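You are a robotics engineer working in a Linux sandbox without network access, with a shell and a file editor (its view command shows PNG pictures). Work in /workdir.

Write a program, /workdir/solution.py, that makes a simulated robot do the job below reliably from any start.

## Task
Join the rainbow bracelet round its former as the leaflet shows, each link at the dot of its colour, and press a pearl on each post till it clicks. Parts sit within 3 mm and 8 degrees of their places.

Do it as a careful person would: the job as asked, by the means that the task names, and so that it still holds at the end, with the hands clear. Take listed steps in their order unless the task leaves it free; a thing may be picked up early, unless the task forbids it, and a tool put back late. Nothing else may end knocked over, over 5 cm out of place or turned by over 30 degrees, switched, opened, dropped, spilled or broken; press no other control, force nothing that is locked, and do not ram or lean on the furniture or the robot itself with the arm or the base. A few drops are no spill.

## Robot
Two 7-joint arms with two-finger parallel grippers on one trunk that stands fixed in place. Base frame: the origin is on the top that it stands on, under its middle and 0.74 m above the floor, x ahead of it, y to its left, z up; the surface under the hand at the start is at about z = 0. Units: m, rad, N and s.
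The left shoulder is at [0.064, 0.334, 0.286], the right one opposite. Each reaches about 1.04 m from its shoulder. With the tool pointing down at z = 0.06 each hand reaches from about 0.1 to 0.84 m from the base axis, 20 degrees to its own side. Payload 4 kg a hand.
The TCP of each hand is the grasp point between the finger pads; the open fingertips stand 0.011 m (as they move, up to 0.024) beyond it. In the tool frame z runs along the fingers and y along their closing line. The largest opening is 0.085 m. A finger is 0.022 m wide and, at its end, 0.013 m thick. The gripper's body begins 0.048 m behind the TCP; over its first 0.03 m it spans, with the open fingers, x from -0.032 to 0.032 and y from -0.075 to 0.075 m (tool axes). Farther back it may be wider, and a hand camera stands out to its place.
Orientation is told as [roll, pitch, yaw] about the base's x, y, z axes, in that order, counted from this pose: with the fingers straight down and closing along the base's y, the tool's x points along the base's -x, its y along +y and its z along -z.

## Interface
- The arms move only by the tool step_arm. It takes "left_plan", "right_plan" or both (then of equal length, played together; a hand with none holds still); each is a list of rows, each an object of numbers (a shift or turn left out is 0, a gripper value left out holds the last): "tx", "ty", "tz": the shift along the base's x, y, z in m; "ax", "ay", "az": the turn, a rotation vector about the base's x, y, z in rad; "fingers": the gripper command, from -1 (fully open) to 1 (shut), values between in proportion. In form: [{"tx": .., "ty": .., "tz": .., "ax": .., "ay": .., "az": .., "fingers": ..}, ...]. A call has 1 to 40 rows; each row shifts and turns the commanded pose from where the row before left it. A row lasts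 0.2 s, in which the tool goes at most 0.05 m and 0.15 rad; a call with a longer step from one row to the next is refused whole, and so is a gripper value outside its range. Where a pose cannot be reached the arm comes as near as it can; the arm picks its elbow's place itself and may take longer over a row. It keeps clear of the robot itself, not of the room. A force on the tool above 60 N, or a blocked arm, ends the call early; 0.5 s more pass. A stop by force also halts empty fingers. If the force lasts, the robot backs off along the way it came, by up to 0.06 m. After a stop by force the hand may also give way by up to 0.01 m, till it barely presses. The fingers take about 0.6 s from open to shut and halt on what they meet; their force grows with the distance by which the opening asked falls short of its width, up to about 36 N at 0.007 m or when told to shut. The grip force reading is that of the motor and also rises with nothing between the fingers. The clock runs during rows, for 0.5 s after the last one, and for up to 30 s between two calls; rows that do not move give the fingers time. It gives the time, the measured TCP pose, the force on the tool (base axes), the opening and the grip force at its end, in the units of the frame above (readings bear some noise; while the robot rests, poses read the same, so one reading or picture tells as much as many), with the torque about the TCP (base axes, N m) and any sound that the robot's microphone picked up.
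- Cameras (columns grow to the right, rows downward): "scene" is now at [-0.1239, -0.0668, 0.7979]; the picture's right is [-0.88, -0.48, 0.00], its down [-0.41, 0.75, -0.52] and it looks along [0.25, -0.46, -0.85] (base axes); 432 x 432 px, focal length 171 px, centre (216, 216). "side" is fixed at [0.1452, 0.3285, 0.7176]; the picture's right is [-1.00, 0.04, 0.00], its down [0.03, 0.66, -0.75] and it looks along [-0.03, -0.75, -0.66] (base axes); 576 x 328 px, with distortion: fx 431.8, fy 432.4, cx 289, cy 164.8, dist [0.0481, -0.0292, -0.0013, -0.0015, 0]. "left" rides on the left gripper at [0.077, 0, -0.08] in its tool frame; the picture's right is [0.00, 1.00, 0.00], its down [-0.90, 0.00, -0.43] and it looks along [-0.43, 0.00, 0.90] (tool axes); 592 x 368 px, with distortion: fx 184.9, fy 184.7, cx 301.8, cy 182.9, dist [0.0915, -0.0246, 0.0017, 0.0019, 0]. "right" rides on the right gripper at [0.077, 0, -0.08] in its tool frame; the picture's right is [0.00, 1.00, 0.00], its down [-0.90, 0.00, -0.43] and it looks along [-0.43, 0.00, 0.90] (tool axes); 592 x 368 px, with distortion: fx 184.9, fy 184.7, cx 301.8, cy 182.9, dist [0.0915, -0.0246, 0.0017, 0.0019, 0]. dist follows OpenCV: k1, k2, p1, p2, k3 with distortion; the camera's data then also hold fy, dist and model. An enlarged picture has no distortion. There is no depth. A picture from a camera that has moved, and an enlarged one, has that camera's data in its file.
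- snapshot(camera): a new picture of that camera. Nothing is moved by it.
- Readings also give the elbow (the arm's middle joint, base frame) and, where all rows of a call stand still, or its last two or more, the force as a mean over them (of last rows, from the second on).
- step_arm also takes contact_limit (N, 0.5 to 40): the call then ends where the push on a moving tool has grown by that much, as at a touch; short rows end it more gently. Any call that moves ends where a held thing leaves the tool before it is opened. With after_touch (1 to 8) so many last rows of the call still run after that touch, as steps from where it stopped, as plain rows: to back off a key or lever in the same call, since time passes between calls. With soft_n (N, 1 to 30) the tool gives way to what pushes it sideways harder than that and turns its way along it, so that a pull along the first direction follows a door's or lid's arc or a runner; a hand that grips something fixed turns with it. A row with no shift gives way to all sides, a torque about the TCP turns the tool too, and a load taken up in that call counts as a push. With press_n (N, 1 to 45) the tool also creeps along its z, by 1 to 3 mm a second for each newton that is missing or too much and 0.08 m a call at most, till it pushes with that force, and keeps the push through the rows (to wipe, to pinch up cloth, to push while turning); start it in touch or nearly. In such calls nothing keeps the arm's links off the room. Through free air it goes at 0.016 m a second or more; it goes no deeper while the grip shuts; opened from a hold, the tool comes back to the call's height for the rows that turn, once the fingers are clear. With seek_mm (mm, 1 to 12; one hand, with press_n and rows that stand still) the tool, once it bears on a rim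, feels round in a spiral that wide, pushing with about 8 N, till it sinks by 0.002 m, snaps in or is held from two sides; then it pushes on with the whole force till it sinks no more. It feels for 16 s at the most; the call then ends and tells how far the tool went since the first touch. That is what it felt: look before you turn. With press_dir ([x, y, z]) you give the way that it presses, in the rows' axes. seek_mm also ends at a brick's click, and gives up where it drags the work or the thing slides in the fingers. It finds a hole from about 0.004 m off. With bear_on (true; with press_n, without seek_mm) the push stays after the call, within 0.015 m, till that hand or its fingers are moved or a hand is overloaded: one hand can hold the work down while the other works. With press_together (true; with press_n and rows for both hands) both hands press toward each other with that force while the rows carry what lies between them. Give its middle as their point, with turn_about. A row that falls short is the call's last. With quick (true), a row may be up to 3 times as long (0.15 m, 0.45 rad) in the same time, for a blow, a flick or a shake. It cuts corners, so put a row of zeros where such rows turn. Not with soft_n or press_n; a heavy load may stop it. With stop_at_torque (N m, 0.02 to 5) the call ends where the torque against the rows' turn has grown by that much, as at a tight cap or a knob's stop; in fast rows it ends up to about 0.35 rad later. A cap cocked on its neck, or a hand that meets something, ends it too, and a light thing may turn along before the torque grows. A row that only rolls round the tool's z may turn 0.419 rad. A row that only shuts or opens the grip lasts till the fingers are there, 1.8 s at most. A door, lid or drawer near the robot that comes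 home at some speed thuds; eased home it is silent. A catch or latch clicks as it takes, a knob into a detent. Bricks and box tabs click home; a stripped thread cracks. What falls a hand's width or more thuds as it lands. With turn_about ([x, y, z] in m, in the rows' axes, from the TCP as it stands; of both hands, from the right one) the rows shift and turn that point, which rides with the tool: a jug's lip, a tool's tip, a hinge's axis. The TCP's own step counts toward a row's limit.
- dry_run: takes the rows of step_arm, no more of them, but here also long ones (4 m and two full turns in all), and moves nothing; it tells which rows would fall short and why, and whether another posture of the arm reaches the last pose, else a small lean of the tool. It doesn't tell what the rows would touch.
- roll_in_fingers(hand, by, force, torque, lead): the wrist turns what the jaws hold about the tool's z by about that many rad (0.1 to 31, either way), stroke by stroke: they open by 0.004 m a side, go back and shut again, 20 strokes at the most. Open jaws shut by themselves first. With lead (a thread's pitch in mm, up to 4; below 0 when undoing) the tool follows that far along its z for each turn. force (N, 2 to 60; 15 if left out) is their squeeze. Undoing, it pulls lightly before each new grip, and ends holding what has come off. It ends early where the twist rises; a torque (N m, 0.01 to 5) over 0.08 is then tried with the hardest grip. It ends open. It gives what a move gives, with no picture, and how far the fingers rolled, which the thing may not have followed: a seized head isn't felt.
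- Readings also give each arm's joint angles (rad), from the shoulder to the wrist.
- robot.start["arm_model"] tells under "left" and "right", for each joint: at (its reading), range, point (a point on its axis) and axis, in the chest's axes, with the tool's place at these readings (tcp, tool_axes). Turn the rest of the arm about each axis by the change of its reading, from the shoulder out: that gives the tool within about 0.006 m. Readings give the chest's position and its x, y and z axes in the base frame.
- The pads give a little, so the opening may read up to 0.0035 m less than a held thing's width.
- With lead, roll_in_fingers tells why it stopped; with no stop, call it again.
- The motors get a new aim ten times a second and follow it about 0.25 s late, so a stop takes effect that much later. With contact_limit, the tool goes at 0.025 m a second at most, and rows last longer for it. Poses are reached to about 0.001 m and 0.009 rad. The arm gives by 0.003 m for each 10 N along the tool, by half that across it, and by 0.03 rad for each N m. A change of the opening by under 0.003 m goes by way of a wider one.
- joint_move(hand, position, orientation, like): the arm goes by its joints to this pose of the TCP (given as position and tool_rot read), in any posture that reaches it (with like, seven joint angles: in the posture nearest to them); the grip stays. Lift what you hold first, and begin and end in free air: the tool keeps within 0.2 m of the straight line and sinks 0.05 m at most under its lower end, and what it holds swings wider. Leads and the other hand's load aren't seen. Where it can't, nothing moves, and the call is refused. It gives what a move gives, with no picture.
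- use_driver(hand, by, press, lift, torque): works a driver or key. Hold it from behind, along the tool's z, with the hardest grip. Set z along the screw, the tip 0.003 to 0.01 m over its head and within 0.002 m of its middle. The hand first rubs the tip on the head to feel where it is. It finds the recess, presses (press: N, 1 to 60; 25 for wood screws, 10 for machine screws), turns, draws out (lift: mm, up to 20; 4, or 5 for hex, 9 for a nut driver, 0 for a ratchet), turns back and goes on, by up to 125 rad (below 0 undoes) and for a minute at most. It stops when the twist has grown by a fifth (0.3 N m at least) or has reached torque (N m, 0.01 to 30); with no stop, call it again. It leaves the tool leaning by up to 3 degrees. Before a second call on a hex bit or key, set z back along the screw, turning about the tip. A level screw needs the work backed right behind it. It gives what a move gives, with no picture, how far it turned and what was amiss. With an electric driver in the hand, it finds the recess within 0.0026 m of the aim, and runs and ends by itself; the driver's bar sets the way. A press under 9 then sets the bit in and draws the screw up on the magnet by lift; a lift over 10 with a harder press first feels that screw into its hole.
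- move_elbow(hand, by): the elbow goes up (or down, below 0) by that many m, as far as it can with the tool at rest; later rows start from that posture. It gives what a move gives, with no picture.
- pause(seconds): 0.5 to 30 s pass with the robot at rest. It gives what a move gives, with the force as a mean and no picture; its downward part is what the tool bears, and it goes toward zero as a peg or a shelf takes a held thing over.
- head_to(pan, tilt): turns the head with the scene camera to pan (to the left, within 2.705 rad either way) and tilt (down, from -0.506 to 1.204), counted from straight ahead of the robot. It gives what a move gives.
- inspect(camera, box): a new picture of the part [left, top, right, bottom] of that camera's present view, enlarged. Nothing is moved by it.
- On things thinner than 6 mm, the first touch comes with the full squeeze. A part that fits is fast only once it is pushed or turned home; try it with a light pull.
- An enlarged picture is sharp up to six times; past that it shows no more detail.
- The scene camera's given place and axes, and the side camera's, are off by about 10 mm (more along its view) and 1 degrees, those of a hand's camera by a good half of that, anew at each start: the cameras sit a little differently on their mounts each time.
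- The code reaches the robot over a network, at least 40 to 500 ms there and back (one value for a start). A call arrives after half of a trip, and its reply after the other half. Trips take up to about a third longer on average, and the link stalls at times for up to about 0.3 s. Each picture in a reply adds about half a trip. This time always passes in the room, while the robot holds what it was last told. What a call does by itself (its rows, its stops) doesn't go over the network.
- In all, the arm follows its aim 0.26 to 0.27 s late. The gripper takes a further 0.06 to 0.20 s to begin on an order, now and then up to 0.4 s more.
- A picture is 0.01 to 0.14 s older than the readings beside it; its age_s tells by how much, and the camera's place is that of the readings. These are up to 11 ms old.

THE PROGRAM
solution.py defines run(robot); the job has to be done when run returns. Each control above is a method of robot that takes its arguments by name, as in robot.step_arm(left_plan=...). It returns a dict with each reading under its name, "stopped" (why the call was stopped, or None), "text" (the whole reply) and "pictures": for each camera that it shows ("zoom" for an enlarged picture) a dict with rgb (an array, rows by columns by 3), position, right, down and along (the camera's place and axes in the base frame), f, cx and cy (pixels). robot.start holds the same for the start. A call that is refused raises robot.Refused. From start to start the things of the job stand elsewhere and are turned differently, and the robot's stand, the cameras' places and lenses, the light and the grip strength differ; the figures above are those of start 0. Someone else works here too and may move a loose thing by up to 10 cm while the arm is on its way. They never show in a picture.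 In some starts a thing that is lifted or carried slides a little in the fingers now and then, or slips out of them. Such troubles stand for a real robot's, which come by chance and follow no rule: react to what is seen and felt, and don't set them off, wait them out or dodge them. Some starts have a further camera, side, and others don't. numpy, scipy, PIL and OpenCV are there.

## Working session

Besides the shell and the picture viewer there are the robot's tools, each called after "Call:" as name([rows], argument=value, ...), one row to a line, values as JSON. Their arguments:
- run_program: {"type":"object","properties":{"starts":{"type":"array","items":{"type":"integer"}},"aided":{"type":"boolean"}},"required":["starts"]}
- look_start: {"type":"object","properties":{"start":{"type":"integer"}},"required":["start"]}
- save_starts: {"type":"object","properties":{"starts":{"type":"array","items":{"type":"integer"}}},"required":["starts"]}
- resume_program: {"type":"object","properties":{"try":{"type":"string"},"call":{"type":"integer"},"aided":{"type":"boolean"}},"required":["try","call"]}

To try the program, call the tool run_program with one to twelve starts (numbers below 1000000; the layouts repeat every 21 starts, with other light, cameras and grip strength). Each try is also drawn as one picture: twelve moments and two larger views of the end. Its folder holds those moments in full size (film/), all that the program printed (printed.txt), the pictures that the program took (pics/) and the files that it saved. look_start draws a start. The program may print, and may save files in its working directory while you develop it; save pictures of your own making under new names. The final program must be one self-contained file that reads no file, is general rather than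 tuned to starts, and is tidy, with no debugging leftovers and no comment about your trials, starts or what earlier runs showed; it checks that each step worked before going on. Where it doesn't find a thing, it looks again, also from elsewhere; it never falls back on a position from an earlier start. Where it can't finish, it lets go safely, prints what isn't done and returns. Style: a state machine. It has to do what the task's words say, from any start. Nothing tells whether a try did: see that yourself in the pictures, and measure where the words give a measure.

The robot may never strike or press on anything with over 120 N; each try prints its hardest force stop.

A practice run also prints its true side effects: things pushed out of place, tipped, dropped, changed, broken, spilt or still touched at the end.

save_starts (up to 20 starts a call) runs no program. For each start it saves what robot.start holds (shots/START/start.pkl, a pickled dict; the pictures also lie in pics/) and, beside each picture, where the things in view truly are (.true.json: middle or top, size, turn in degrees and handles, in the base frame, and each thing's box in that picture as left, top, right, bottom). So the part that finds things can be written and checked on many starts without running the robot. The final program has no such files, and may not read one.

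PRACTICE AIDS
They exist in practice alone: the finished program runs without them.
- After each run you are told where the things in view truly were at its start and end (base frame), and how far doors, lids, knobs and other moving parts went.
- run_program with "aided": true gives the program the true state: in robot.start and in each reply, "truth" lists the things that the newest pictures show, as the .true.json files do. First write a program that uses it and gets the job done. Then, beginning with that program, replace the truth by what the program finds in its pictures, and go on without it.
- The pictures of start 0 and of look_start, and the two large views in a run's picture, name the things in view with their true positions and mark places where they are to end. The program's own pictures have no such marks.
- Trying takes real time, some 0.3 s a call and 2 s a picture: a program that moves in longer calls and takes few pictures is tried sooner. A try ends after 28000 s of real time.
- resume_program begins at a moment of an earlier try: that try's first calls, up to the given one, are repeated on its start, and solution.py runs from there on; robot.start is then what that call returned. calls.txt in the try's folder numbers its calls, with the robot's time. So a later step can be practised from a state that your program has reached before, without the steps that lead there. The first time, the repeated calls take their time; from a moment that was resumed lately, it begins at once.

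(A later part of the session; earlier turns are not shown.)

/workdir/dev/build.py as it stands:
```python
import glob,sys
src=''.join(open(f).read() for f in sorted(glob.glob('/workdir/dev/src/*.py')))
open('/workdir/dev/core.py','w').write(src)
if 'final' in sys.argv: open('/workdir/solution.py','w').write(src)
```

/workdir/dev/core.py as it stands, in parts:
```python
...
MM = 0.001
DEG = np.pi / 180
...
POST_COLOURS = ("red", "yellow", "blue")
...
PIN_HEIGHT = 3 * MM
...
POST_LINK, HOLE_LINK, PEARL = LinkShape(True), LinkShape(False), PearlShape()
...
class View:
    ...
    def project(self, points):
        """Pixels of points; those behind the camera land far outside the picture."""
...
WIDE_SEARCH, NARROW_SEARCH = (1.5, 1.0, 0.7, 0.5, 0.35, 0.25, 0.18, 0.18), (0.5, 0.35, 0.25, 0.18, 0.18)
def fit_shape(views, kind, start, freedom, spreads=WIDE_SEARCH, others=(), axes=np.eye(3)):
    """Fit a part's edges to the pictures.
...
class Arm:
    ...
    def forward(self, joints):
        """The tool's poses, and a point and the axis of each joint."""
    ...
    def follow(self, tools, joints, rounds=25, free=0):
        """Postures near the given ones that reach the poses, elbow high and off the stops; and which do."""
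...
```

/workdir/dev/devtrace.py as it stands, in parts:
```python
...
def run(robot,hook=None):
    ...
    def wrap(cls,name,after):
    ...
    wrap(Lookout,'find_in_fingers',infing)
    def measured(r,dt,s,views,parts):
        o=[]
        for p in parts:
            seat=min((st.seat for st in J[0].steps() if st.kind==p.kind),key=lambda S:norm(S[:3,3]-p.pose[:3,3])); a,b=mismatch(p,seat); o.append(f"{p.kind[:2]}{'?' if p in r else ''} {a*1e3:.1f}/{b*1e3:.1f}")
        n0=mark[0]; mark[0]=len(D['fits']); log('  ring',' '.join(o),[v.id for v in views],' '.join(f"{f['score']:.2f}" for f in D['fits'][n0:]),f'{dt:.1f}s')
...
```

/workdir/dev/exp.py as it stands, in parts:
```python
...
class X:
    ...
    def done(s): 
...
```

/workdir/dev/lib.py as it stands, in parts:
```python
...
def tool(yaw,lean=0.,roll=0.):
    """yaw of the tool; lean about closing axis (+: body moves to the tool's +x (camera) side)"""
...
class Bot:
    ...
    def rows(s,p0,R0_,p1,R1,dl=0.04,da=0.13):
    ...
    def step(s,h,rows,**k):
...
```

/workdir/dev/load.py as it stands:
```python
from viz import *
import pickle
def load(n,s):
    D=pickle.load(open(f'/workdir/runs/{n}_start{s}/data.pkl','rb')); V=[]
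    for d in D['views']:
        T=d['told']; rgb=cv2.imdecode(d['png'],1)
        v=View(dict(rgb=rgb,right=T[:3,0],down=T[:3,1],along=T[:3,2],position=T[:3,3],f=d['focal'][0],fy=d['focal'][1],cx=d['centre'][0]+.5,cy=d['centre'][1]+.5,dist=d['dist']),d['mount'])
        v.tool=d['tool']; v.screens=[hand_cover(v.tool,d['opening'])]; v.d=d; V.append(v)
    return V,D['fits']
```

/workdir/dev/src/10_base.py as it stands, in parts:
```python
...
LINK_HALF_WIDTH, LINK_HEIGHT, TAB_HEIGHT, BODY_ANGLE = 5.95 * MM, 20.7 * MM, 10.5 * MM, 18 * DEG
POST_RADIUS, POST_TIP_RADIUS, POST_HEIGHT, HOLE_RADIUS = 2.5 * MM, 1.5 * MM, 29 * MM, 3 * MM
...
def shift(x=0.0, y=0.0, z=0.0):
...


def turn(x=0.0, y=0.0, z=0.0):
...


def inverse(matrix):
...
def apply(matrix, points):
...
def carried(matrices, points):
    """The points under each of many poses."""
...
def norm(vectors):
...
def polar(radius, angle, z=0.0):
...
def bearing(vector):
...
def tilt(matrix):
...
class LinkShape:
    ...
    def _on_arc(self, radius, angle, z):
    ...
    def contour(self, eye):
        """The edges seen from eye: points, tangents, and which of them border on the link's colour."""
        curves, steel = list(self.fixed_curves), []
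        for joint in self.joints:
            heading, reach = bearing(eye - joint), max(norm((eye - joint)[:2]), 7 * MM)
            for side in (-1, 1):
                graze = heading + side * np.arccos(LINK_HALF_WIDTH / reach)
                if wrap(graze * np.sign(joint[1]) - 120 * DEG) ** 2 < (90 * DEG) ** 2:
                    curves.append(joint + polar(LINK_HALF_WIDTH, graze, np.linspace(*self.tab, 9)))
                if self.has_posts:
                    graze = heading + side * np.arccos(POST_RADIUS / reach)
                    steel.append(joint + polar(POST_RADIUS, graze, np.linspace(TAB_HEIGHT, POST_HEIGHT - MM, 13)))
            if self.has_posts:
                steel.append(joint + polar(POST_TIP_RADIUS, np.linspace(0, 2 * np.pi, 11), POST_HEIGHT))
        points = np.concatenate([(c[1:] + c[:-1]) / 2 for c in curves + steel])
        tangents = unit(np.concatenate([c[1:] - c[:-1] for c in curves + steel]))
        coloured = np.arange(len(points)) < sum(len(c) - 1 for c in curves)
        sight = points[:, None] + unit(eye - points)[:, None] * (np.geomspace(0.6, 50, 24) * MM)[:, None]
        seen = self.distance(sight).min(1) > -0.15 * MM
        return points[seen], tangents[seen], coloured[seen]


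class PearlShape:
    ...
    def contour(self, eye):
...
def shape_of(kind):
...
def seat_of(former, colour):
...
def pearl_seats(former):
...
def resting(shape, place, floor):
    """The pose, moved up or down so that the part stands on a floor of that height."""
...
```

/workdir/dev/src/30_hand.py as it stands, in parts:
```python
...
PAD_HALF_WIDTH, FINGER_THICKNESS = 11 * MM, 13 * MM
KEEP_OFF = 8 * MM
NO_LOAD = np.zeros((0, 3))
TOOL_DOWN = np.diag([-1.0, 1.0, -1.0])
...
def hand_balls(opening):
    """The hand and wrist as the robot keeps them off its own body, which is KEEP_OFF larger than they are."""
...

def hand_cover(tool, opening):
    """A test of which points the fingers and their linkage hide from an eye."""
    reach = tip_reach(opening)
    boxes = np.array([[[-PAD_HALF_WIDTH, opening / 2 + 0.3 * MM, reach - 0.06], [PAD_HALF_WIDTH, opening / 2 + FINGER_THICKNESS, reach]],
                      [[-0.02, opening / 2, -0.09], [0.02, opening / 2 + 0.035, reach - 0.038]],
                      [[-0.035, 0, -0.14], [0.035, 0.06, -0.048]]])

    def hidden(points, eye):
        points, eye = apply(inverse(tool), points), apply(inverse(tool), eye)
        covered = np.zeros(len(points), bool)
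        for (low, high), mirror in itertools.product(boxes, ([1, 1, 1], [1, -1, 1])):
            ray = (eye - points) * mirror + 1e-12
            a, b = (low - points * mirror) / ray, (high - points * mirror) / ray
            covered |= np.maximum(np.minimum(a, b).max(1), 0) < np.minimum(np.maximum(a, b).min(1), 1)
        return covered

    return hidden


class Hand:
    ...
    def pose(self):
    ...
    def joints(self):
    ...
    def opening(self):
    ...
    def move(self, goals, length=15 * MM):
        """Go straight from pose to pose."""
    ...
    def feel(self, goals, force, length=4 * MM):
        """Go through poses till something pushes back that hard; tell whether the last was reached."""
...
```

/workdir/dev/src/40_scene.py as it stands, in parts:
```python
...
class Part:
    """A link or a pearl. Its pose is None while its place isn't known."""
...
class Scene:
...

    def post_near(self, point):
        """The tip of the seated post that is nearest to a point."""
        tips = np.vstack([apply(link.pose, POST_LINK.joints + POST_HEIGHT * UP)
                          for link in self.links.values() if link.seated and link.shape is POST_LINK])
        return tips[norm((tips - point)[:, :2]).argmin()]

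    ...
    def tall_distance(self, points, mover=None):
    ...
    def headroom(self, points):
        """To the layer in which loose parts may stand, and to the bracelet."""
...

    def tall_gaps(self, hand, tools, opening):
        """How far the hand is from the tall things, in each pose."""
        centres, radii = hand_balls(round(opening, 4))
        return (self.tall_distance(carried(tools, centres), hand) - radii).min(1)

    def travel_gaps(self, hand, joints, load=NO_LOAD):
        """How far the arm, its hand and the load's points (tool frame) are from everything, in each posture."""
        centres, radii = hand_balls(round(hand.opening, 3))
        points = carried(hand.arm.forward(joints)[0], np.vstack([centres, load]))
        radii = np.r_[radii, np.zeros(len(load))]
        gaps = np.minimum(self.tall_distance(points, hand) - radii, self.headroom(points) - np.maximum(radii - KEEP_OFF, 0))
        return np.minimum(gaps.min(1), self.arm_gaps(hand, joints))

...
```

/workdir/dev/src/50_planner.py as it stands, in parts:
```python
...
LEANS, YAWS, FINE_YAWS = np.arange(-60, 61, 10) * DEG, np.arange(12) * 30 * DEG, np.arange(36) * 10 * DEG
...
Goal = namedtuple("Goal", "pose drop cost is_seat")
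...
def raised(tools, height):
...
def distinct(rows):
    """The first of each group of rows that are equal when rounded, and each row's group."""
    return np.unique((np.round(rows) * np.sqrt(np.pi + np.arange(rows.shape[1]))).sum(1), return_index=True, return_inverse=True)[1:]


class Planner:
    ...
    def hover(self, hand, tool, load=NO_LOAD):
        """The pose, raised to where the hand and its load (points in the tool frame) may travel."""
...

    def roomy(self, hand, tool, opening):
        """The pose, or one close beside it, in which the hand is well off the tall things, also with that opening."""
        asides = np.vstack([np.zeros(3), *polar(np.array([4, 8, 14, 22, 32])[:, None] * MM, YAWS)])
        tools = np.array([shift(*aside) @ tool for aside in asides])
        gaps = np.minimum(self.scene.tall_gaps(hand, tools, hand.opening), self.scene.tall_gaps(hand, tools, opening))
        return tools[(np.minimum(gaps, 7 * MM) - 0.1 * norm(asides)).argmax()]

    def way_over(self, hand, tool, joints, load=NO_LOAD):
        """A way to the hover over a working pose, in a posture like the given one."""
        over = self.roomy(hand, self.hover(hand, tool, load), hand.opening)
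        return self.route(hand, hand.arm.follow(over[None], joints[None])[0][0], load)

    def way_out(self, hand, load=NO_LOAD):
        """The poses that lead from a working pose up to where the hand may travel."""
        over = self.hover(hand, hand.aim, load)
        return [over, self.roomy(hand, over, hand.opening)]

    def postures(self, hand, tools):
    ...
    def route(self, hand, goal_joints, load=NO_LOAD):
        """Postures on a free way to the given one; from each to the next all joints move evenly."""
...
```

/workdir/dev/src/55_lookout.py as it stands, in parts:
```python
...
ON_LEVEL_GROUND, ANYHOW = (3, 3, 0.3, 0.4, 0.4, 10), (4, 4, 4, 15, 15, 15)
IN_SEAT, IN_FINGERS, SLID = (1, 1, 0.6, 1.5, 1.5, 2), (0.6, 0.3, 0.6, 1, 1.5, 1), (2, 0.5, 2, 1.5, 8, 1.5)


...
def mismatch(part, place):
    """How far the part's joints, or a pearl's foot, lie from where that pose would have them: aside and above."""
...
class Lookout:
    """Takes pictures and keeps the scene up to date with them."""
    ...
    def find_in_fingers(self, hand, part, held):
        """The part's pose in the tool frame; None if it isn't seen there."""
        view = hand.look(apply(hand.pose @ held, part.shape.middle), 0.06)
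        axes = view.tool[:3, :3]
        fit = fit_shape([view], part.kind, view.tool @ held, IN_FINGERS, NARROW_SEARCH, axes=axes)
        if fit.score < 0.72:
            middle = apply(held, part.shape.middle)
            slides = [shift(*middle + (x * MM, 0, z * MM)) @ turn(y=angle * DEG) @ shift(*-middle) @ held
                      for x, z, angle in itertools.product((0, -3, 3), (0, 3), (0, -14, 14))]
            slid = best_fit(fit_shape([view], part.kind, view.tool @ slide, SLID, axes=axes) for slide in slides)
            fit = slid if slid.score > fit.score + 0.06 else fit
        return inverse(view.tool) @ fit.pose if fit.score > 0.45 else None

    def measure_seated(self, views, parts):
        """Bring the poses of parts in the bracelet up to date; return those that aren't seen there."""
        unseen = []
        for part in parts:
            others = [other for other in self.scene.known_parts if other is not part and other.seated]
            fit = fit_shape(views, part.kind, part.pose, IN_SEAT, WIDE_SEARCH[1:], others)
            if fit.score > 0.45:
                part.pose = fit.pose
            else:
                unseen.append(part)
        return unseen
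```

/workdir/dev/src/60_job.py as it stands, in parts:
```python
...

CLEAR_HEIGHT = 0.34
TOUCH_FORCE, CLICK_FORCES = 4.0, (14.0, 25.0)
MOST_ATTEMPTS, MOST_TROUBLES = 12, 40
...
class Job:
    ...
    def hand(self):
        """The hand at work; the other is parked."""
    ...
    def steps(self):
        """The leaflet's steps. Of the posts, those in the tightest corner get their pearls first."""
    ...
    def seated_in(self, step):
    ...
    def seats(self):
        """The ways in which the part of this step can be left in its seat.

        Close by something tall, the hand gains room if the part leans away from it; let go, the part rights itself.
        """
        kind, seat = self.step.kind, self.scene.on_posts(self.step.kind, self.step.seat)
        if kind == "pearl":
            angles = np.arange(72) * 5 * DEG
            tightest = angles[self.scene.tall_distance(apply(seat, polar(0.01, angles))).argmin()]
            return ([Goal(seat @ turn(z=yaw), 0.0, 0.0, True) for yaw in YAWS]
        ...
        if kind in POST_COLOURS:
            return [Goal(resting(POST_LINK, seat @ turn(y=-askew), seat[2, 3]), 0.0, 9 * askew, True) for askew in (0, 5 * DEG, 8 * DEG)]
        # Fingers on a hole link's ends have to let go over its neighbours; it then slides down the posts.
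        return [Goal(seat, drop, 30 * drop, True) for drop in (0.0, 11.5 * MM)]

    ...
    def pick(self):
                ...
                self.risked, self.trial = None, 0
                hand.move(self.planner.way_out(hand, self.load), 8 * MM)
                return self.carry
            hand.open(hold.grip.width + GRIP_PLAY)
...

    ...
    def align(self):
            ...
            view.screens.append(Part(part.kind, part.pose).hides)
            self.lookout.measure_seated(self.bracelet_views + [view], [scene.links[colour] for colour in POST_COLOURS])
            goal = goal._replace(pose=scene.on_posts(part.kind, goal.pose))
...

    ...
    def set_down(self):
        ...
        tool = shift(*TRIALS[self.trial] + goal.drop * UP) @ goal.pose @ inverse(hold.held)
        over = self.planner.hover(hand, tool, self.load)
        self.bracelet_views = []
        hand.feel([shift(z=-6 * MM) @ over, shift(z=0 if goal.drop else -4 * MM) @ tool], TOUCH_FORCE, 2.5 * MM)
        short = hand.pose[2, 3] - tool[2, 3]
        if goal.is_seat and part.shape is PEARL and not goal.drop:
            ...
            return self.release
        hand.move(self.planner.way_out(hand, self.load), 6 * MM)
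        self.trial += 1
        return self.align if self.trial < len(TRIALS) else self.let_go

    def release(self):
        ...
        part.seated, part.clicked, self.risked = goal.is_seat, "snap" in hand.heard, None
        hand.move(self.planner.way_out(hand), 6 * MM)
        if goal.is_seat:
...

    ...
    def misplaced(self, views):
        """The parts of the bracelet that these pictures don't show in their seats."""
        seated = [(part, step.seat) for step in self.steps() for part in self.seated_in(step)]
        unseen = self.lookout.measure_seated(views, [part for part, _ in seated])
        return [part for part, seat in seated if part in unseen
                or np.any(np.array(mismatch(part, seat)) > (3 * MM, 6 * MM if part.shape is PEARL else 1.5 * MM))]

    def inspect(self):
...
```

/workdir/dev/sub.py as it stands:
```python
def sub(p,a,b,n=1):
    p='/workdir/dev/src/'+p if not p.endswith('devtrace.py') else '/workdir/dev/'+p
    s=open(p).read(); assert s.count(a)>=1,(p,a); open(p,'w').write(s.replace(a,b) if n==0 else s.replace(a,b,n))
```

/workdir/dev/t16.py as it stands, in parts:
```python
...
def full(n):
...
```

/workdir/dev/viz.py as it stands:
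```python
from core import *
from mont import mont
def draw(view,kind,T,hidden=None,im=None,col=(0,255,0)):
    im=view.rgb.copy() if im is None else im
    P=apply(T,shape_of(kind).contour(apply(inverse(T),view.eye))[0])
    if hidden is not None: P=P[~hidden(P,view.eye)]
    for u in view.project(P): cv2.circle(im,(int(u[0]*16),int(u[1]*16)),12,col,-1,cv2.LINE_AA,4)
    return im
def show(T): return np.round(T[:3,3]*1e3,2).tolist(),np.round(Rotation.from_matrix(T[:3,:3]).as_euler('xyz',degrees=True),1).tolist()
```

```bash
cd /workdir/dev && python3 - <<'E'
from sub import sub
sub('50_planner.py','''    return np.unique((np.round(rows) * np.sqrt(np.pi + np.arange(rows.shape[1]))).sum(1), return_index=True, return_inverse=True)[1:]
''','''    _, first, groups = np.unique(np.round(rows) + 0.0, axis=0, return_index=True, return_inverse=True)
    return first, groups.ravel()
''')
# A
sub('50_planner.py','''    def roomy(self, hand, tool, opening):
        """The pose, or one close beside it, in which the hand is well off the tall things, also with that opening."""
        asides = np.vstack([np.zeros(3), *polar(np.array([4, 8, 14, 22, 32])[:, None] * MM, YAWS)])
        tools = np.array([shift(*aside) @ tool for aside in asides])
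        gaps = np.minimum(self.scene.tall_gaps(hand, tools, hand.opening), self.scene.tall_gaps(hand, tools, opening))
        return tools[(np.minimum(gaps, 7 * MM) - 0.1 * norm(asides)).argmax()]

    def way_over(self, hand, tool, joints, load=NO_LOAD):
        """A way to the hover over a working pose, in a posture like the given one."""
        over = self.roomy(hand, self.hover(hand, tool, load), hand.opening)
        return self.route(hand, hand.arm.follow(over[None], joints[None])[0][0], load)

    def way_out(self, hand, load=NO_LOAD):
        """The poses that lead from a working pose up to where the hand may travel."""
        over = self.hover(hand, hand.aim, load)
        return [over, self.roomy(hand, over, hand.opening)]
''','''    def roomy(self, hand, tool, opening, load=NO_LOAD):
        """The pose, or one close beside it, in which hand and load are well off the tall things, also with that opening."""
        asides = np.vstack([np.zeros(3), *polar(np.array([4, 8, 14, 22, 32])[:, None] * MM, YAWS)])
        tools = np.array([shift(*aside) @ tool for aside in asides])
        gaps = np.min([self.scene.tall_gaps(hand, tools, width, load) for width in (hand.opening, opening)], axis=0)
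        return tools[(np.minimum(gaps, 7 * MM) - 0.1 * norm(asides)).argmax()]

    def way_over(self, hand, tool, joints, load=NO_LOAD):
        """A way to the hover over a working pose, in a posture like the given one."""
        over = self.roomy(hand, self.hover(hand, tool, load), hand.opening, load)
        return self.route(hand, hand.arm.follow(over[None], joints[None])[0][0], load)

    def way_out(self, hand, tool, load=NO_LOAD, straight=np.inf):
        """The poses that lead from a working pose to where the hand may travel: so far straight up, then to more room."""
        over = self.hover(hand, tool, load)
        return [shift(z=min(straight, over[2, 3] - tool[2, 3])) @ tool, self.roomy(hand, over, hand.opening, load)]
''')
sub('40_scene.py','''    def tall_gaps(self, hand, tools, opening):
        """How far the hand is from the tall things, in each pose."""
        centres, radii = hand_balls(round(opening, 4))
        return (self.tall_distance(carried(tools, centres), hand) - radii).min(1)

    def travel_gaps(self, hand, joints, load=NO_LOAD):
        """How far the arm, its hand and the load's points (tool frame) are from everything, in each posture."""
        centres, radii = hand_balls(round(hand.opening, 3))
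        points = carried(hand.arm.forward(joints)[0], np.vstack([centres, load]))
        radii = np.r_[radii, np.zeros(len(load))]
        gaps = np.minimum(self.tall_distance(points, hand) - radii, self.headroom(points) - np.maximum(radii - KEEP_OFF, 0))
''','''    def tall_gaps(self, hand, tools, opening, load=NO_LOAD):
        """How far the hand and its load are from the tall things, in each pose."""
        centres, radii = laden_balls(opening, load)
        return (self.tall_distance(carried(tools, centres), hand) - radii).min(1)

    def travel_gaps(self, hand, joints, load=NO_LOAD):
        """How far the arm, its hand and the load are from everything, in each posture."""
        centres, radii = laden_balls(hand.opening, load)
        points = carried(hand.arm.forward(joints)[0], centres)
        gaps = np.minimum(self.tall_distance(points, hand) - radii, self.headroom(points) - np.maximum(radii - KEEP_OFF, 0))
''')
sub('30_hand.py','''def hand_cover(tool, opening):''','''def laden_balls(opening, load):
    """The hand's balls together with those round the load's points (tool frame)."""
    centres, radii = hand_balls(round(opening, 4))
    return np.vstack([centres, load]), np.r_[radii, np.full(len(load), LOAD_MARGIN)]


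def hand_cover(tool, opening):''')
sub('30_hand.py','KEEP_OFF = 8 * MM\n','KEEP_OFF, LOAD_MARGIN = 8 * MM, 4.5 * MM\n')
sub('50_planner.py','''        centres, radii = hand_balls(round(hand.opening, 3))
        lowest = (apply(tool, np.vstack([centres, load]))[:, 2] - np.r_[radii - KEEP_OFF, np.zeros(len(load))]).min()
''','''        centres, radii = laden_balls(hand.opening, load)
        lowest = (apply(tool, centres)[:, 2] - np.maximum(radii - KEEP_OFF, 0)).min()
''')
sub('60_job.py','''            return [Goal(resting(POST_LINK, seat @ turn(y=-askew), seat[2, 3]), 0.0, 9 * askew, True) for askew in (0, 5 * DEG, 8 * DEG)]
''','''            places = [resting(POST_LINK, seat @ turn(y=-askew * DEG), seat[2, 3]) for askew in (0, 5, 8)]
            gaps = self.scene.tall_distance(carried(raised(np.array(places), OVER_PINS), POST_LINK.corners)).min(1) - LOAD_MARGIN
            return [Goal(place, 0.0, 9 * tilt(place) + 3 * np.exp(-gap / (1.5 * MM)), True) for place, gap in zip(places, gaps)]
''')
sub('60_job.py','CLEAR_HEIGHT = 0.34\n','CLEAR_HEIGHT, OVER_PINS = 0.34, PIN_HEIGHT + 2.5 * MM\n')
sub('60_job.py','''                hand.move(self.planner.way_out(hand, self.load), 8 * MM)
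''','''                hand.move(self.planner.way_out(hand, hand.aim, self.load), 8 * MM)
''')
sub('60_job.py','''        over = self.planner.hover(hand, tool, self.load)
        self.bracelet_views = []
        hand.feel([shift(z=-6 * MM) @ over, shift(z=0 if goal.drop else -4 * MM) @ tool], TOUCH_FORCE, 2.5 * MM)
''','''        straight = OVER_PINS if part.shape is POST_LINK else np.inf
        over, beside = self.planner.way_out(hand, tool, self.load, straight)
        way_in = [beside, over] if part.shape is POST_LINK else [shift(z=-6 * MM) @ over]
        self.bracelet_views = []
        hand.feel(way_in + [shift(z=0 if goal.drop else -4 * MM) @ tool], TOUCH_FORCE, 2.5 * MM)
''')
sub('60_job.py','''        hand.move(self.planner.way_out(hand, self.load), 6 * MM)
        self.trial += 1''','''        hand.move(self.planner.way_out(hand, hand.aim, self.load, straight), 6 * MM)
        self.trial += 1''')
sub('60_job.py','self.planner.way_out(hand)','self.planner.way_out(hand, hand.aim)',0)
sub('60_job.py','self.planner.way_out(hand, self.load)','self.planner.way_out(hand, hand.aim, self.load)',0)
# B
sub('55_lookout.py','''IN_SEAT, IN_FINGERS, SLID = (1, 1, 0.6, 1.5, 1.5, 2), (0.6, 0.3, 0.6, 1, 1.5, 1), (2, 0.5, 2, 1.5, 8, 1.5)
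''','''IN_SEAT, ON_PINS = (1, 1, 0.6, 1.5, 1.5, 2), (0.5, 0.5, 0.2, 0.2, 0.2, 1.5)
IN_FINGERS, TWISTED, SLID = (0.6, 0.3, 0.6, 1, 1.5, 1), (1.5, 0.5, 1.5, 6, 1.5, 6), (2, 0.5, 2, 4, 8, 4)
''')
sub('55_lookout.py','''        if fit.score < 0.72:
''','''        if part.shape is not PEARL:
            twisted = fit
            for _ in range(2):
                twisted = fit_shape([view], part.kind, twisted.pose, TWISTED, WIDE_SEARCH[1:], axes=axes)
            fit = twisted if twisted.score > fit.score + 0.005 else fit
        if fit.score < 0.72:
''')
# C
sub('55_lookout.py','''    def measure_seated(self, views, parts):''','''    def measure_seated(self, views, parts, freedom):''')
sub('55_lookout.py','''fit_shape(views, part.kind, part.pose, IN_SEAT, WIDE_SEARCH[1:], others)''','''fit_shape(views, part.kind, self.scene.seat(part), freedom, WIDE_SEARCH[1:], others)''')
sub('40_scene.py','''    def post_near(self, point):''','''    def seat(self, part):
        """Where a part of the bracelet ought to sit."""
        if part.shape is PEARL:
            return min(pearl_seats(self.former), key=lambda seat: norm(seat[:3, 3] - part.middle))
        return seat_of(self.former, part.kind)

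    def post_near(self, point):''')
sub('60_job.py','''[scene.links[colour] for colour in POST_COLOURS])''','''[scene.links[colour] for colour in POST_COLOURS], ON_PINS)''')
sub('60_job.py','''        seated = [(part, step.seat) for step in self.steps() for part in self.seated_in(step)]
        unseen = self.lookout.measure_seated(views, [part for part, _ in seated])
        return [part for part, seat in seated if part in unseen
                or np.any(np.array(mismatch(part, seat)) > (3 * MM, 6 * MM if part.shape is PEARL else 1.5 * MM))]
''','''        seated = [part for part in self.scene.parts if part.seated]
        unseen = self.lookout.measure_seated(views, seated, IN_SEAT)
        return [part for part in seated if part in unseen
                or np.any(np.array(mismatch(part, self.scene.seat(part))) > (3 * MM, 6 * MM if part.shape is PEARL else 1.5 * MM))]
''')
sub('devtrace.py','def measured(r,dt,s,views,parts):','def measured(r,dt,s,views,parts,fr):')
E
python3 build.py && cat > t25.py <<'E'
from load import *
import glob
class H:
    def __init__(s,v): s.v=v; s.pose=v.tool
    def look(s,*a): return s.v
L=Lookout(None,None,None)
for n,s in [('026',s) for s in (33,41,54,62,25,35,37)]+[('021',31)]:
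    V,F=load(n,s); done=set()
    for f in F:
        if f['by']!='find_in_fingers' or f['views'][0] in done or f['kind']=='pearl': continue
        i=f['views'][0]; done.add(i); v=V[i]; ax=v.tool[:3,:3]; k=f['kind']
        if s==62 and len(done)>8: break
        a=fit_shape([v],k,f['start'],IN_FINGERS,NARROW_SEARCH,axes=ax); b=L.find_in_fingers(H(v),Part(k),inverse(v.tool)@f['start'])
        if b is None: print(s,i,k,'none'); continue
        b=v.tool@b
        mid=apply(a.pose,shape_of(k).middle); t=min(v.d['truth'],key=lambda t:norm(np.array(t['centre'])-mid))
        y=lambda T: wrap(bearing(T[:3,0])-t['yaw']*DEG)/DEG
        d=norm(apply(a.pose,shape_of(k).joints)-apply(b,shape_of(k).joints)).max()*1e3
        if d>0 or abs(y(b))>1.2: print(s,i,k,f"w{v.d['opening']*1e3:.0f} tight {a.score:.2f} yaw {y(a.pose):5.1f} tilt {tilt(a.pose)/DEG:4.1f} | new yaw {y(b):5.1f} tilt {tilt(b)/DEG:4.1f} | true tilt {t['tilt']} d {d:.1f}")
E
python3 t25.py
```

```text
33 31 blue w41 tight 0.74 yaw  -0.3 tilt  5.3 | new yaw   0.8 tilt  5.1 | true tilt 5 d 0.7
33 48 yellow w14 tight 0.79 yaw  -0.3 tilt  0.6 | new yaw  -0.3 tilt  0.7 | true tilt 0 d 0.4
33 51 orange w48 tight 0.86 yaw  -6.9 tilt  2.5 | new yaw  -0.7 tilt  2.7 | true tilt 1 d 5.0
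33 53 orange w48 tight 0.85 yaw  -6.5 tilt  0.0 | new yaw   0.4 tilt  0.0 | true tilt 2 d 5.1
33 55 orange w48 tight 0.85 yaw  -6.8 tilt  0.0 | new yaw  -0.0 tilt  0.0 | true tilt 2 d 4.9
33 57 orange w48 tight 0.85 yaw  -7.1 tilt  0.0 | new yaw   0.1 tilt  0.0 | true tilt 2 d 5.2
33 59 orange w48 tight 0.84 yaw  -7.1 tilt  0.0 | new yaw   0.4 tilt  0.0 | true tilt 2 d 5.3
33 61 orange w48 tight 0.84 yaw  -7.6 tilt  0.0 | new yaw  -0.1 tilt  0.0 | true tilt 2 d 5.2
33 82 orange w48 tight 0.90 yaw  -0.2 tilt  0.2 | new yaw  -0.2 tilt  0.0 | true tilt 0 d 0.0
33 86 green w48 tight 0.85 yaw   0.1 tilt  0.2 | new yaw   0.1 tilt  0.0 | true tilt 0 d 0.0
33 88 green w14 tight 0.75 yaw   1.9 tilt  1.9 | new yaw   0.8 tilt  2.3 | true tilt 3 d 1.0
33 92 purple w14 tight 0.85 yaw  -0.4 tilt  2.7 | new yaw   1.8 tilt  2.6 | true tilt 1 d 1.2
33 94 purple w14 tight 0.83 yaw  -0.3 tilt  0.1 | new yaw   2.6 tilt  1.1 | true tilt 3 d 1.8
41 28 blue w41 tight 0.76 yaw   0.3 tilt  0.4 | new yaw   0.3 tilt  0.2 | true tilt 1 d 0.0
41 29 blue w41 tight 0.75 yaw   0.6 tilt  0.4 | new yaw   1.2 tilt  0.4 | true tilt 1 d 0.4
41 30 blue w41 tight 0.75 yaw   0.1 tilt  0.4 | new yaw   0.1 tilt  0.1 | true tilt 0 d 0.0
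41 33 yellow w41 tight 0.84 yaw  -0.4 tilt  0.3 | new yaw  -0.4 tilt  0.1 | true tilt 0 d 0.0
41 36 orange w48 tight 0.93 yaw   0.3 tilt  0.9 | new yaw   0.3 tilt  0.8 | true tilt 0 d 0.0
41 40 green w48 tight 0.87 yaw   0.0 tilt  0.0 | new yaw   0.0 tilt  0.0 | true tilt 0 d 0.0
41 42 green w14 tight 0.63 yaw   5.0 tilt  0.9 | new yaw   0.4 tilt  1.3 | true tilt 1 d 2.4
41 46 purple w14 tight 0.81 yaw  -0.2 tilt  0.7 | new yaw  -0.2 tilt  0.6 | true tilt 2 d 0.0
54 27 blue w41 tight 0.78 yaw  -0.3 tilt  5.2 | new yaw  -0.2 tilt  5.2 | true tilt 5 d 0.1
54 30 yellow w41 tight 0.86 yaw  -0.2 tilt  0.3 | new yaw  -0.2 tilt  0.0 | true tilt 1 d 0.0
54 33 orange w48 tight 0.91 yaw   0.1 tilt  0.4 | new yaw   0.1 tilt  0.3 | true tilt 0 d 0.0
54 37 green w48 tight 0.68 yaw  -0.6 tilt  4.3 | new yaw   1.3 tilt  5.9 | true tilt 1 d 3.0
54 39 green w14 tight 0.78 yaw   0.6 tilt  0.4 | new yaw  -0.1 tilt  0.3 | true tilt 1 d 1.1
54 43 purple w14 tight 0.90 yaw   2.0 tilt  0.9 | new yaw  -0.8 tilt  0.9 | true tilt 1 d 1.8
62 30 blue w41 tight 0.72 yaw   2.2 tilt  1.0 | new yaw   0.7 tilt  0.2 | true tilt 1 d 0.6
62 31 blue w41 tight 0.74 yaw   1.2 tilt  0.3 | new yaw   1.2 tilt  0.0 | true tilt 0 d 0.0
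62 32 blue w41 tight 0.73 yaw   0.6 tilt  0.4 | new yaw   0.6 tilt  0.2 | true tilt 1 d 0.0
62 33 blue w41 tight 0.73 yaw   0.1 tilt  0.9 | new yaw   0.1 tilt  0.8 | true tilt 2 d 0.0
62 34 blue w41 tight 0.74 yaw   0.4 tilt  2.2 | new yaw   0.4 tilt  2.2 | true tilt 3 d 0.0
62 35 blue w41 tight 0.75 yaw   0.1 tilt  0.0 | new yaw   0.1 tilt  0.0 | true tilt 2 d 0.0
62 52 blue w41 tight 0.73 yaw   1.1 tilt  0.0 | new yaw   1.1 tilt  0.0 | true tilt 0 d 0.0
62 53 blue w41 tight 0.75 yaw   1.0 tilt  0.4 | new yaw   1.0 tilt  0.3 | true tilt 0 d 0.0
25 20 blue w14 tight 0.77 yaw  -0.0 tilt  1.2 | new yaw  -0.0 tilt  1.1 | true tilt 1 d 0.0
25 23 yellow w14 tight 0.80 yaw   0.6 tilt  0.8 | new yaw   0.6 tilt  0.7 | true tilt 0 d 0.0
25 25 yellow w13 tight 0.79 yaw   0.6 tilt  0.6 | new yaw   0.6 tilt  0.4 | true tilt 0 d 0.0
25 35 orange w48 tight 0.89 yaw  -0.2 tilt  1.5 | new yaw  -0.2 tilt  1.4 | true tilt 1 d 0.0
25 49 green w48 tight 0.82 yaw   1.0 tilt  0.8 | new yaw   1.0 tilt  0.8 | true tilt 0 d 0.0
25 53 purple w48 tight 0.87 yaw  -0.0 tilt  0.9 | new yaw  -0.0 tilt  0.9 | true tilt 1 d 0.0
35 22 blue w13 tight 0.78 yaw   0.2 tilt  0.5 | new yaw   0.2 tilt  0.4 | true tilt 1 d 0.0
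35 25 yellow w41 tight 0.83 yaw  -0.1 tilt  0.0 | new yaw  -0.1 tilt  0.0 | true tilt 1 d 0.0
35 27 yellow w13 tight 0.74 yaw  -0.0 tilt  0.6 | new yaw   0.0 tilt  0.5 | true tilt 0 d 0.3
35 30 orange w14 tight 0.83 yaw   0.6 tilt  1.3 | new yaw   0.6 tilt  1.2 | true tilt 1 d 0.0
35 34 green w14 tight 0.74 yaw  -0.2 tilt  1.2 | new yaw   0.0 tilt  1.3 | true tilt 1 d 0.7
35 36 green w48 tight 0.83 yaw  -0.0 tilt  0.5 | new yaw  -0.0 tilt  0.4 | true tilt 0 d 0.0
35 40 purple w48 tight 0.89 yaw   0.2 tilt  0.3 | new yaw   0.2 tilt  0.0 | true tilt 0 d 0.0
37 33 blue w13 tight 0.82 yaw   0.7 tilt  0.7 | new yaw   0.7 tilt  0.6 | true tilt 1 d 0.0
37 35 blue w41 tight 0.90 yaw   0.5 tilt  0.3 | new yaw   0.5 tilt  0.0 | true tilt 0 d 0.0
37 38 yellow w41 tight 0.81 yaw   0.7 tilt  0.4 | new yaw   0.7 tilt  0.2 | true tilt 1 d 0.0
37 40 yellow w13 tight 0.81 yaw   0.3 tilt  0.3 | new yaw   0.3 tilt  0.0 | true tilt 0 d 0.0
37 43 orange w48 tight 0.84 yaw   0.3 tilt  0.8 | new yaw   0.3 tilt  0.7 | true tilt 1 d 0.0
37 47 green w14 tight 0.76 yaw   0.5 tilt  1.0 | new yaw   0.5 tilt  0.9 | true tilt 1 d 0.0
37 49 green w48 tight 0.85 yaw   0.6 tilt  2.1 | new yaw   0.6 tilt  2.1 | true tilt 1 d 0.0
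37 60 purple w14 tight 0.80 yaw   0.2 tilt  1.3 | new yaw   0.2 tilt  1.3 | true tilt 2 d 0.0
31 20 blue w13 tight 0.73 yaw  -0.0 tilt  0.6 | new yaw  -0.0 tilt  0.5 | true tilt 1 d 0.0
31 23 yellow w41 tight 0.79 yaw  -0.1 tilt  0.4 | new yaw  -0.1 tilt  0.2 | true tilt 1 d 0.0
31 40 yellow w13 tight 0.82 yaw  -0.2 tilt  0.0 | new yaw  -0.2 tilt  0.0 | true tilt 0 d 0.2
31 43 orange w48 tight 0.79 yaw  -0.2 tilt  1.6 | new yaw  -0.2 tilt  1.6 | true tilt 1 d 0.0
31 47 green w47 tight 0.19 yaw -10.5 tilt  1.1 | new yaw  -0.1 tilt  6.4 | true tilt 1 d 4.8
31 51 purple w48 tight 0.85 yaw  -0.2 tilt  2.2 | new yaw   0.2 tilt  3.5 | true tilt 1 d 0.9
31 53 purple w48 tight 0.83 yaw   0.2 tilt  0.5 | new yaw   0.2 tilt  0.3 | true tilt 2 d 0.0
31 55 purple w48 tight 0.84 yaw  -0.2 tilt  0.5 | new yaw  -0.2 tilt  0.3 | true tilt 2 d 0.0
31 57 purple w48 tight 0.84 yaw   0.2 tilt  0.4 | new yaw   0.2 tilt  0.1 | true tilt 3 d 0.0
```

```bash
cd /workdir/dev && cat > t26.py <<'E'
from load import *
ims=[]
for n,s,I in [('026',33,(31,51,53,55,57,88,92,94)),('026',41,(42,)),('026',54,(37,39,43)),('026',62,(30,)),('026',35,(34,)),('021',31,(51,))]:
    V,F=load(n,s)
    for i in I:
        f=[f for f in F if f['by']=='find_in_fingers' and f['views'][0]==i][0]; v=V[i]; ax=v.tool[:3,:3]; k=f['kind']
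        a=fit_shape([v],k,f['start'],IN_FINGERS,NARROW_SEARCH,axes=ax); b=a
        for _ in range(2): b=fit_shape([v],k,b.pose,TWISTED,WIDE_SEARCH[1:],axes=ax)
        c=fit_shape([v],k,b.pose,TWISTED,NARROW_SEARCH[1:],axes=ax)
        mid=apply(a.pose,shape_of(k).middle); t=min(v.d['truth'],key=lambda t:norm(np.array(t['centre'])-mid))
        y=lambda T: wrap(bearing(T[:3,0])-t['yaw']*DEG)/DEG
        print(s,i,k,f"w{v.d['opening']*1e3:.0f} tight {a.score:.3f} yaw {y(a.pose):5.1f} | new {b.score:.3f} yaw {y(b.pose):5.1f} | {c.score:.3f} {y(c.pose):5.1f}", np.round((apply(a.pose,shape_of(k).middle)-t['centre'])*1e3,1),np.round((apply(b.pose,shape_of(k).middle)-t['centre'])*1e3,1))
        if (s,i) in((33,51),(33,92),(33,94)):
            for T in (a.pose,b.pose):
                im=v.rgb.copy(); p=shape_of(k).contour(apply(inverse(T),v.eye))[0]; p=apply(T,p); p=p[~v.screens[0](p,v.eye)]
                for u in v.project(p): cv2.circle(im,(int(u[0]*4),int(u[1]*4)),3,(255,255,0),-1,shift=2)
                ims.append(im)
cv2.imwrite('/workdir/my/a.png',np.vstack([np.hstack(ims[k:k+2]) for k in (0,2,4)])[...,::-1])
E
python3 t26.py
```

```text
33 31 blue w41 tight 0.744 yaw  -0.3 | new 0.777 yaw   0.8 | 0.777   0.9 [-0.7 -0.2 -3.9] [-0.9 -0.1 -4. ]
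33 51 orange w48 tight 0.859 yaw  -6.9 | new 0.881 yaw  -0.7 | 0.880  -0.7 [-4.   1.6  0. ] [-1.3  0.4  0.2]
33 53 orange w48 tight 0.852 yaw  -6.5 | new 0.860 yaw   0.4 | 0.860   0.5 [-3.8  0.7 -0.4] [-1.1 -0.6 -0.4]
33 55 orange w48 tight 0.852 yaw  -6.8 | new 0.869 yaw  -0.0 | 0.865   0.0 [-3.7  1.2  0.1] [-1.2 -0.1  0.1]
33 57 orange w48 tight 0.849 yaw  -7.1 | new 0.860 yaw   0.1 | 0.849   0.1 [-2.9  1.3 -0.4] [-0.4 -0.  -0.4]
33 88 green w14 tight 0.750 yaw   1.9 | new 0.796 yaw   0.8 | 0.799   0.8 [-0.8  0.3  0.1] [-0.2 -0.   0.4]
33 92 purple w14 tight 0.851 yaw  -0.4 | new 0.886 yaw   1.8 | 0.886   1.9 [-1.7 -1.  -0.4] [-1.8 -1.6 -0.4]
33 94 purple w14 tight 0.830 yaw  -0.3 | new 0.879 yaw   2.6 | 0.874   2.5 [-1.8 -0.6 -0.1] [-2.7 -1.2 -0.1]
41 42 green w14 tight 0.630 yaw   5.0 | new 0.782 yaw   0.4 | 0.782   0.4 [-1.1 -0.4  0.4] [-0.2 -0.8  0.9]
54 37 green w48 tight 0.679 yaw  -0.6 | new 0.743 yaw   1.3 | 0.756   1.8 [-3.4 -2.2 -1.2] [-5.5 -3.6 -2.1]
54 39 green w14 tight 0.785 yaw   0.6 | new 0.817 yaw  -0.1 | 0.822  -0.1 [-2.1  1.   0.4] [-1.3  0.5  0.6]
54 43 purple w14 tight 0.898 yaw   2.0 | new 0.919 yaw  -0.8 | 0.914  -1.1 [-2.  -1.4  0.7] [-0.9 -0.6  0.8]
62 30 blue w41 tight 0.723 yaw   2.2 | new 0.744 yaw   0.7 | 0.741   0.7 [-0.5 -1.1 -3.9] [-0.3 -1.3 -3.9]
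35 34 green w14 tight 0.743 yaw  -0.2 | new 0.749 yaw   0.0 | 0.750   0.1 [ 0.2  1.  -0.3] [ 0.2  1.4 -0.7]
31 51 purple w48 tight 0.848 yaw  -0.2 | new 0.856 yaw   0.2 | 0.857   0.3 [-0.2  0.3 -0.7] [-0.1  0.3 -0.6]
```

View /workdir/my/a.png

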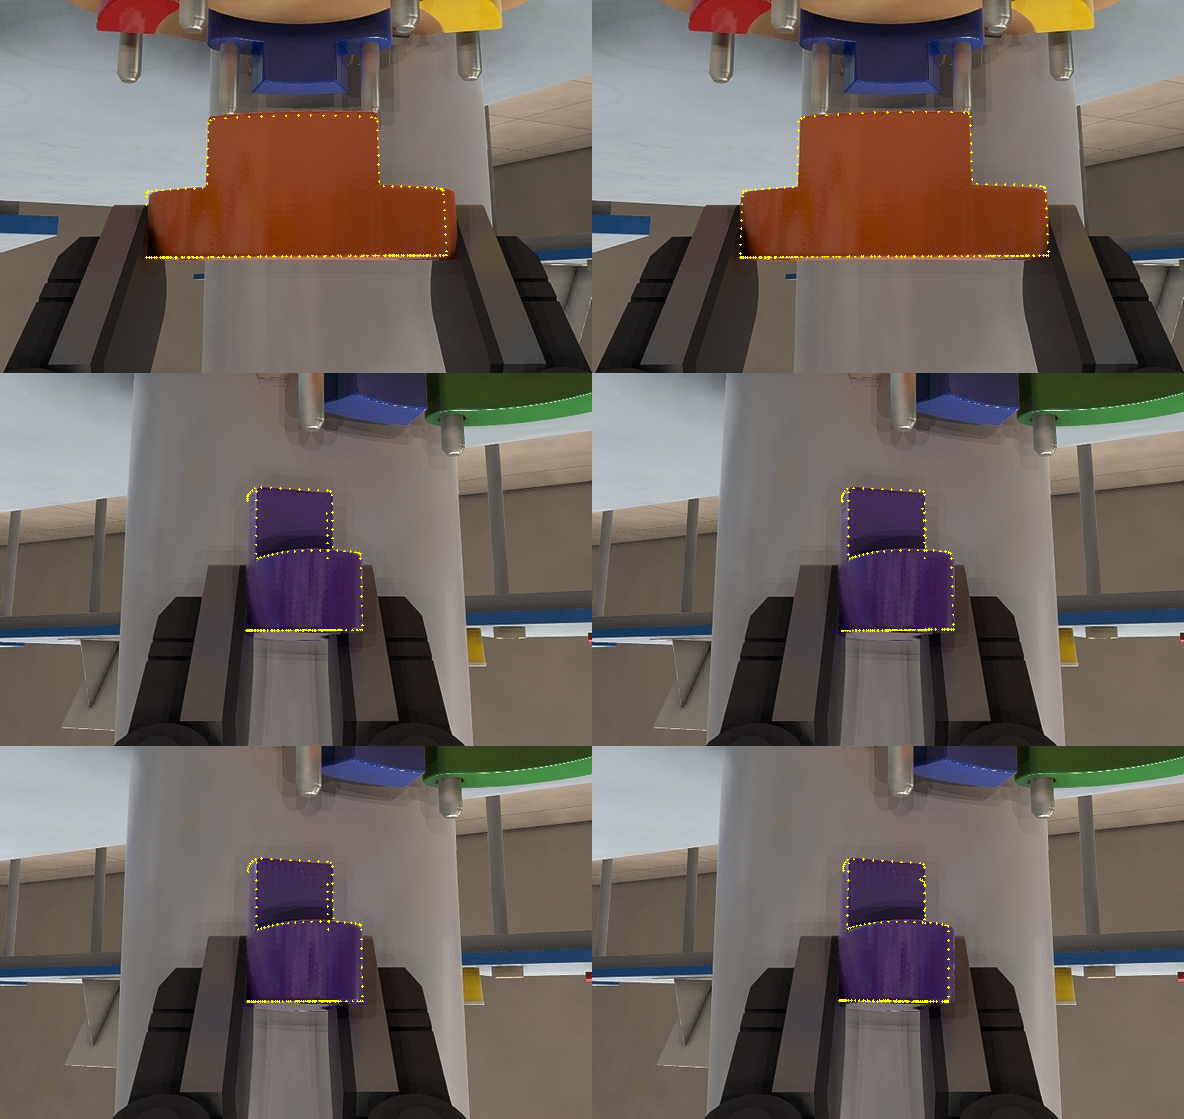

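```bash
cd /workdir/dev && python3 - <<'E'
from sub import sub
sub('10_base.py','''        curves, steel = list(self.fixed_curves), []
        for joint in self.joints:
            heading, reach = bearing(eye - joint), max(norm((eye - joint)[:2]), 7 * MM)
            for side in (-1, 1):
                graze = heading + side * np.arccos(LINK_HALF_WIDTH / reach)
                if wrap(graze * np.sign(joint[1]) - 120 * DEG) ** 2 < (90 * DEG) ** 2:
                    curves.append(joint + polar(LINK_HALF_WIDTH, graze, np.linspace(*self.tab, 9)))
                if self.has_posts:
                    graze = heading + side * np.arccos(POST_RADIUS / reach)
                    steel.append(joint + polar(POST_RADIUS, graze, np.linspace(TAB_HEIGHT, POST_HEIGHT - MM, 13)))
            if self.has_posts:
                steel.append(joint + polar(POST_TIP_RADIUS, np.linspace(0, 2 * np.pi, 11), POST_HEIGHT))
''','''        def grazes(centre, radius):
            slant = np.arccos(min(radius / norm((eye - centre)[:2]), 1))
            return wrap(bearing(eye - centre) + np.array([-slant, slant]))

        curves, steel = list(self.fixed_curves), []
        curves += [self._on_arc(self.radii[1], angle, np.linspace(0, LINK_HEIGHT, 17) if abs(angle) < BODY_ANGLE else np.linspace(*self.tab, 9))
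                   for angle in grazes(self.arc_centre, self.radii[1]) if abs(angle) < 30 * DEG]
        for joint in self.joints:
            curves += [joint + polar(LINK_HALF_WIDTH, angle, np.linspace(*self.tab, 9))
                       for angle in grazes(joint, LINK_HALF_WIDTH) if abs(wrap(angle * np.sign(joint[1]) - 120 * DEG)) < 90 * DEG]
            if self.has_posts:
                steel += [joint + polar(POST_RADIUS, angle, np.linspace(TAB_HEIGHT, POST_HEIGHT - MM, 13))
                          for angle in grazes(joint, POST_RADIUS)]
                steel.append(joint + polar(POST_TIP_RADIUS, np.linspace(0, 2 * np.pi, 11), POST_HEIGHT))
''')
E
python3 build.py && python3 t26.py
```

```text
33 31 blue w41 tight 0.744 yaw  -0.3 | new 0.777 yaw   0.8 | 0.777   0.9 [-0.7 -0.2 -3.9] [-0.9 -0.1 -4. ]
33 51 orange w48 tight 0.859 yaw  -6.9 | new 0.881 yaw  -0.7 | 0.880  -0.7 [-4.   1.6  0. ] [-1.3  0.4  0.2]
33 53 orange w48 tight 0.852 yaw  -6.5 | new 0.860 yaw   0.4 | 0.860   0.5 [-3.8  0.7 -0.4] [-1.1 -0.6 -0.4]
33 55 orange w48 tight 0.852 yaw  -6.8 | new 0.869 yaw  -0.0 | 0.865   0.0 [-3.7  1.2  0.1] [-1.2 -0.1  0.1]
33 57 orange w48 tight 0.849 yaw  -7.1 | new 0.860 yaw   0.1 | 0.849   0.1 [-2.9  1.3 -0.4] [-0.4 -0.  -0.4]
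33 88 green w14 tight 0.781 yaw   1.5 | new 0.804 yaw   0.8 | 0.804   0.8 [-0.7  0.3  0.2] [-0.2  0.   0.4]
33 92 purple w14 tight 0.827 yaw   0.1 | new 0.860 yaw   1.8 | 0.860   1.8 [-1.7 -1.2 -0.4] [-1.8 -1.6 -0.4]
33 94 purple w14 tight 0.818 yaw  -0.0 | new 0.863 yaw   2.3 | 0.860   2.2 [-1.8 -0.7 -0.1] [-2.7 -1.1 -0.1]
41 42 green w14 tight 0.633 yaw   5.0 | new 0.790 yaw   0.5 | 0.790   0.5 [-1.1 -0.4  0.4] [-0.1 -0.8  0.9]
54 37 green w48 tight 0.679 yaw  -0.6 | new 0.743 yaw   1.3 | 0.756   1.8 [-3.4 -2.2 -1.2] [-5.5 -3.6 -2.1]
54 39 green w14 tight 0.796 yaw   0.6 | new 0.826 yaw   0.0 | 0.827   0.0 [-2.1  1.   0.4] [-1.3  0.4  0.6]
54 43 purple w14 tight 0.893 yaw   1.8 | new 0.902 yaw   1.3 | 0.894   0.9 [-2.  -1.4  0.7] [-1.2 -1.1  0.7]
62 30 blue w41 tight 0.723 yaw   2.2 | new 0.744 yaw   0.7 | 0.741   0.7 [-0.5 -1.1 -3.9] [-0.3 -1.3 -3.9]
35 34 green w14 tight 0.731 yaw  -0.2 | new 0.736 yaw   0.0 | 0.736   0.0 [ 0.2  1.1 -0.4] [ 0.2  1.4 -0.8]
31 51 purple w48 tight 0.848 yaw  -0.2 | new 0.856 yaw   0.2 | 0.857   0.3 [-0.2  0.3 -0.7] [-0.1  0.3 -0.6]
```

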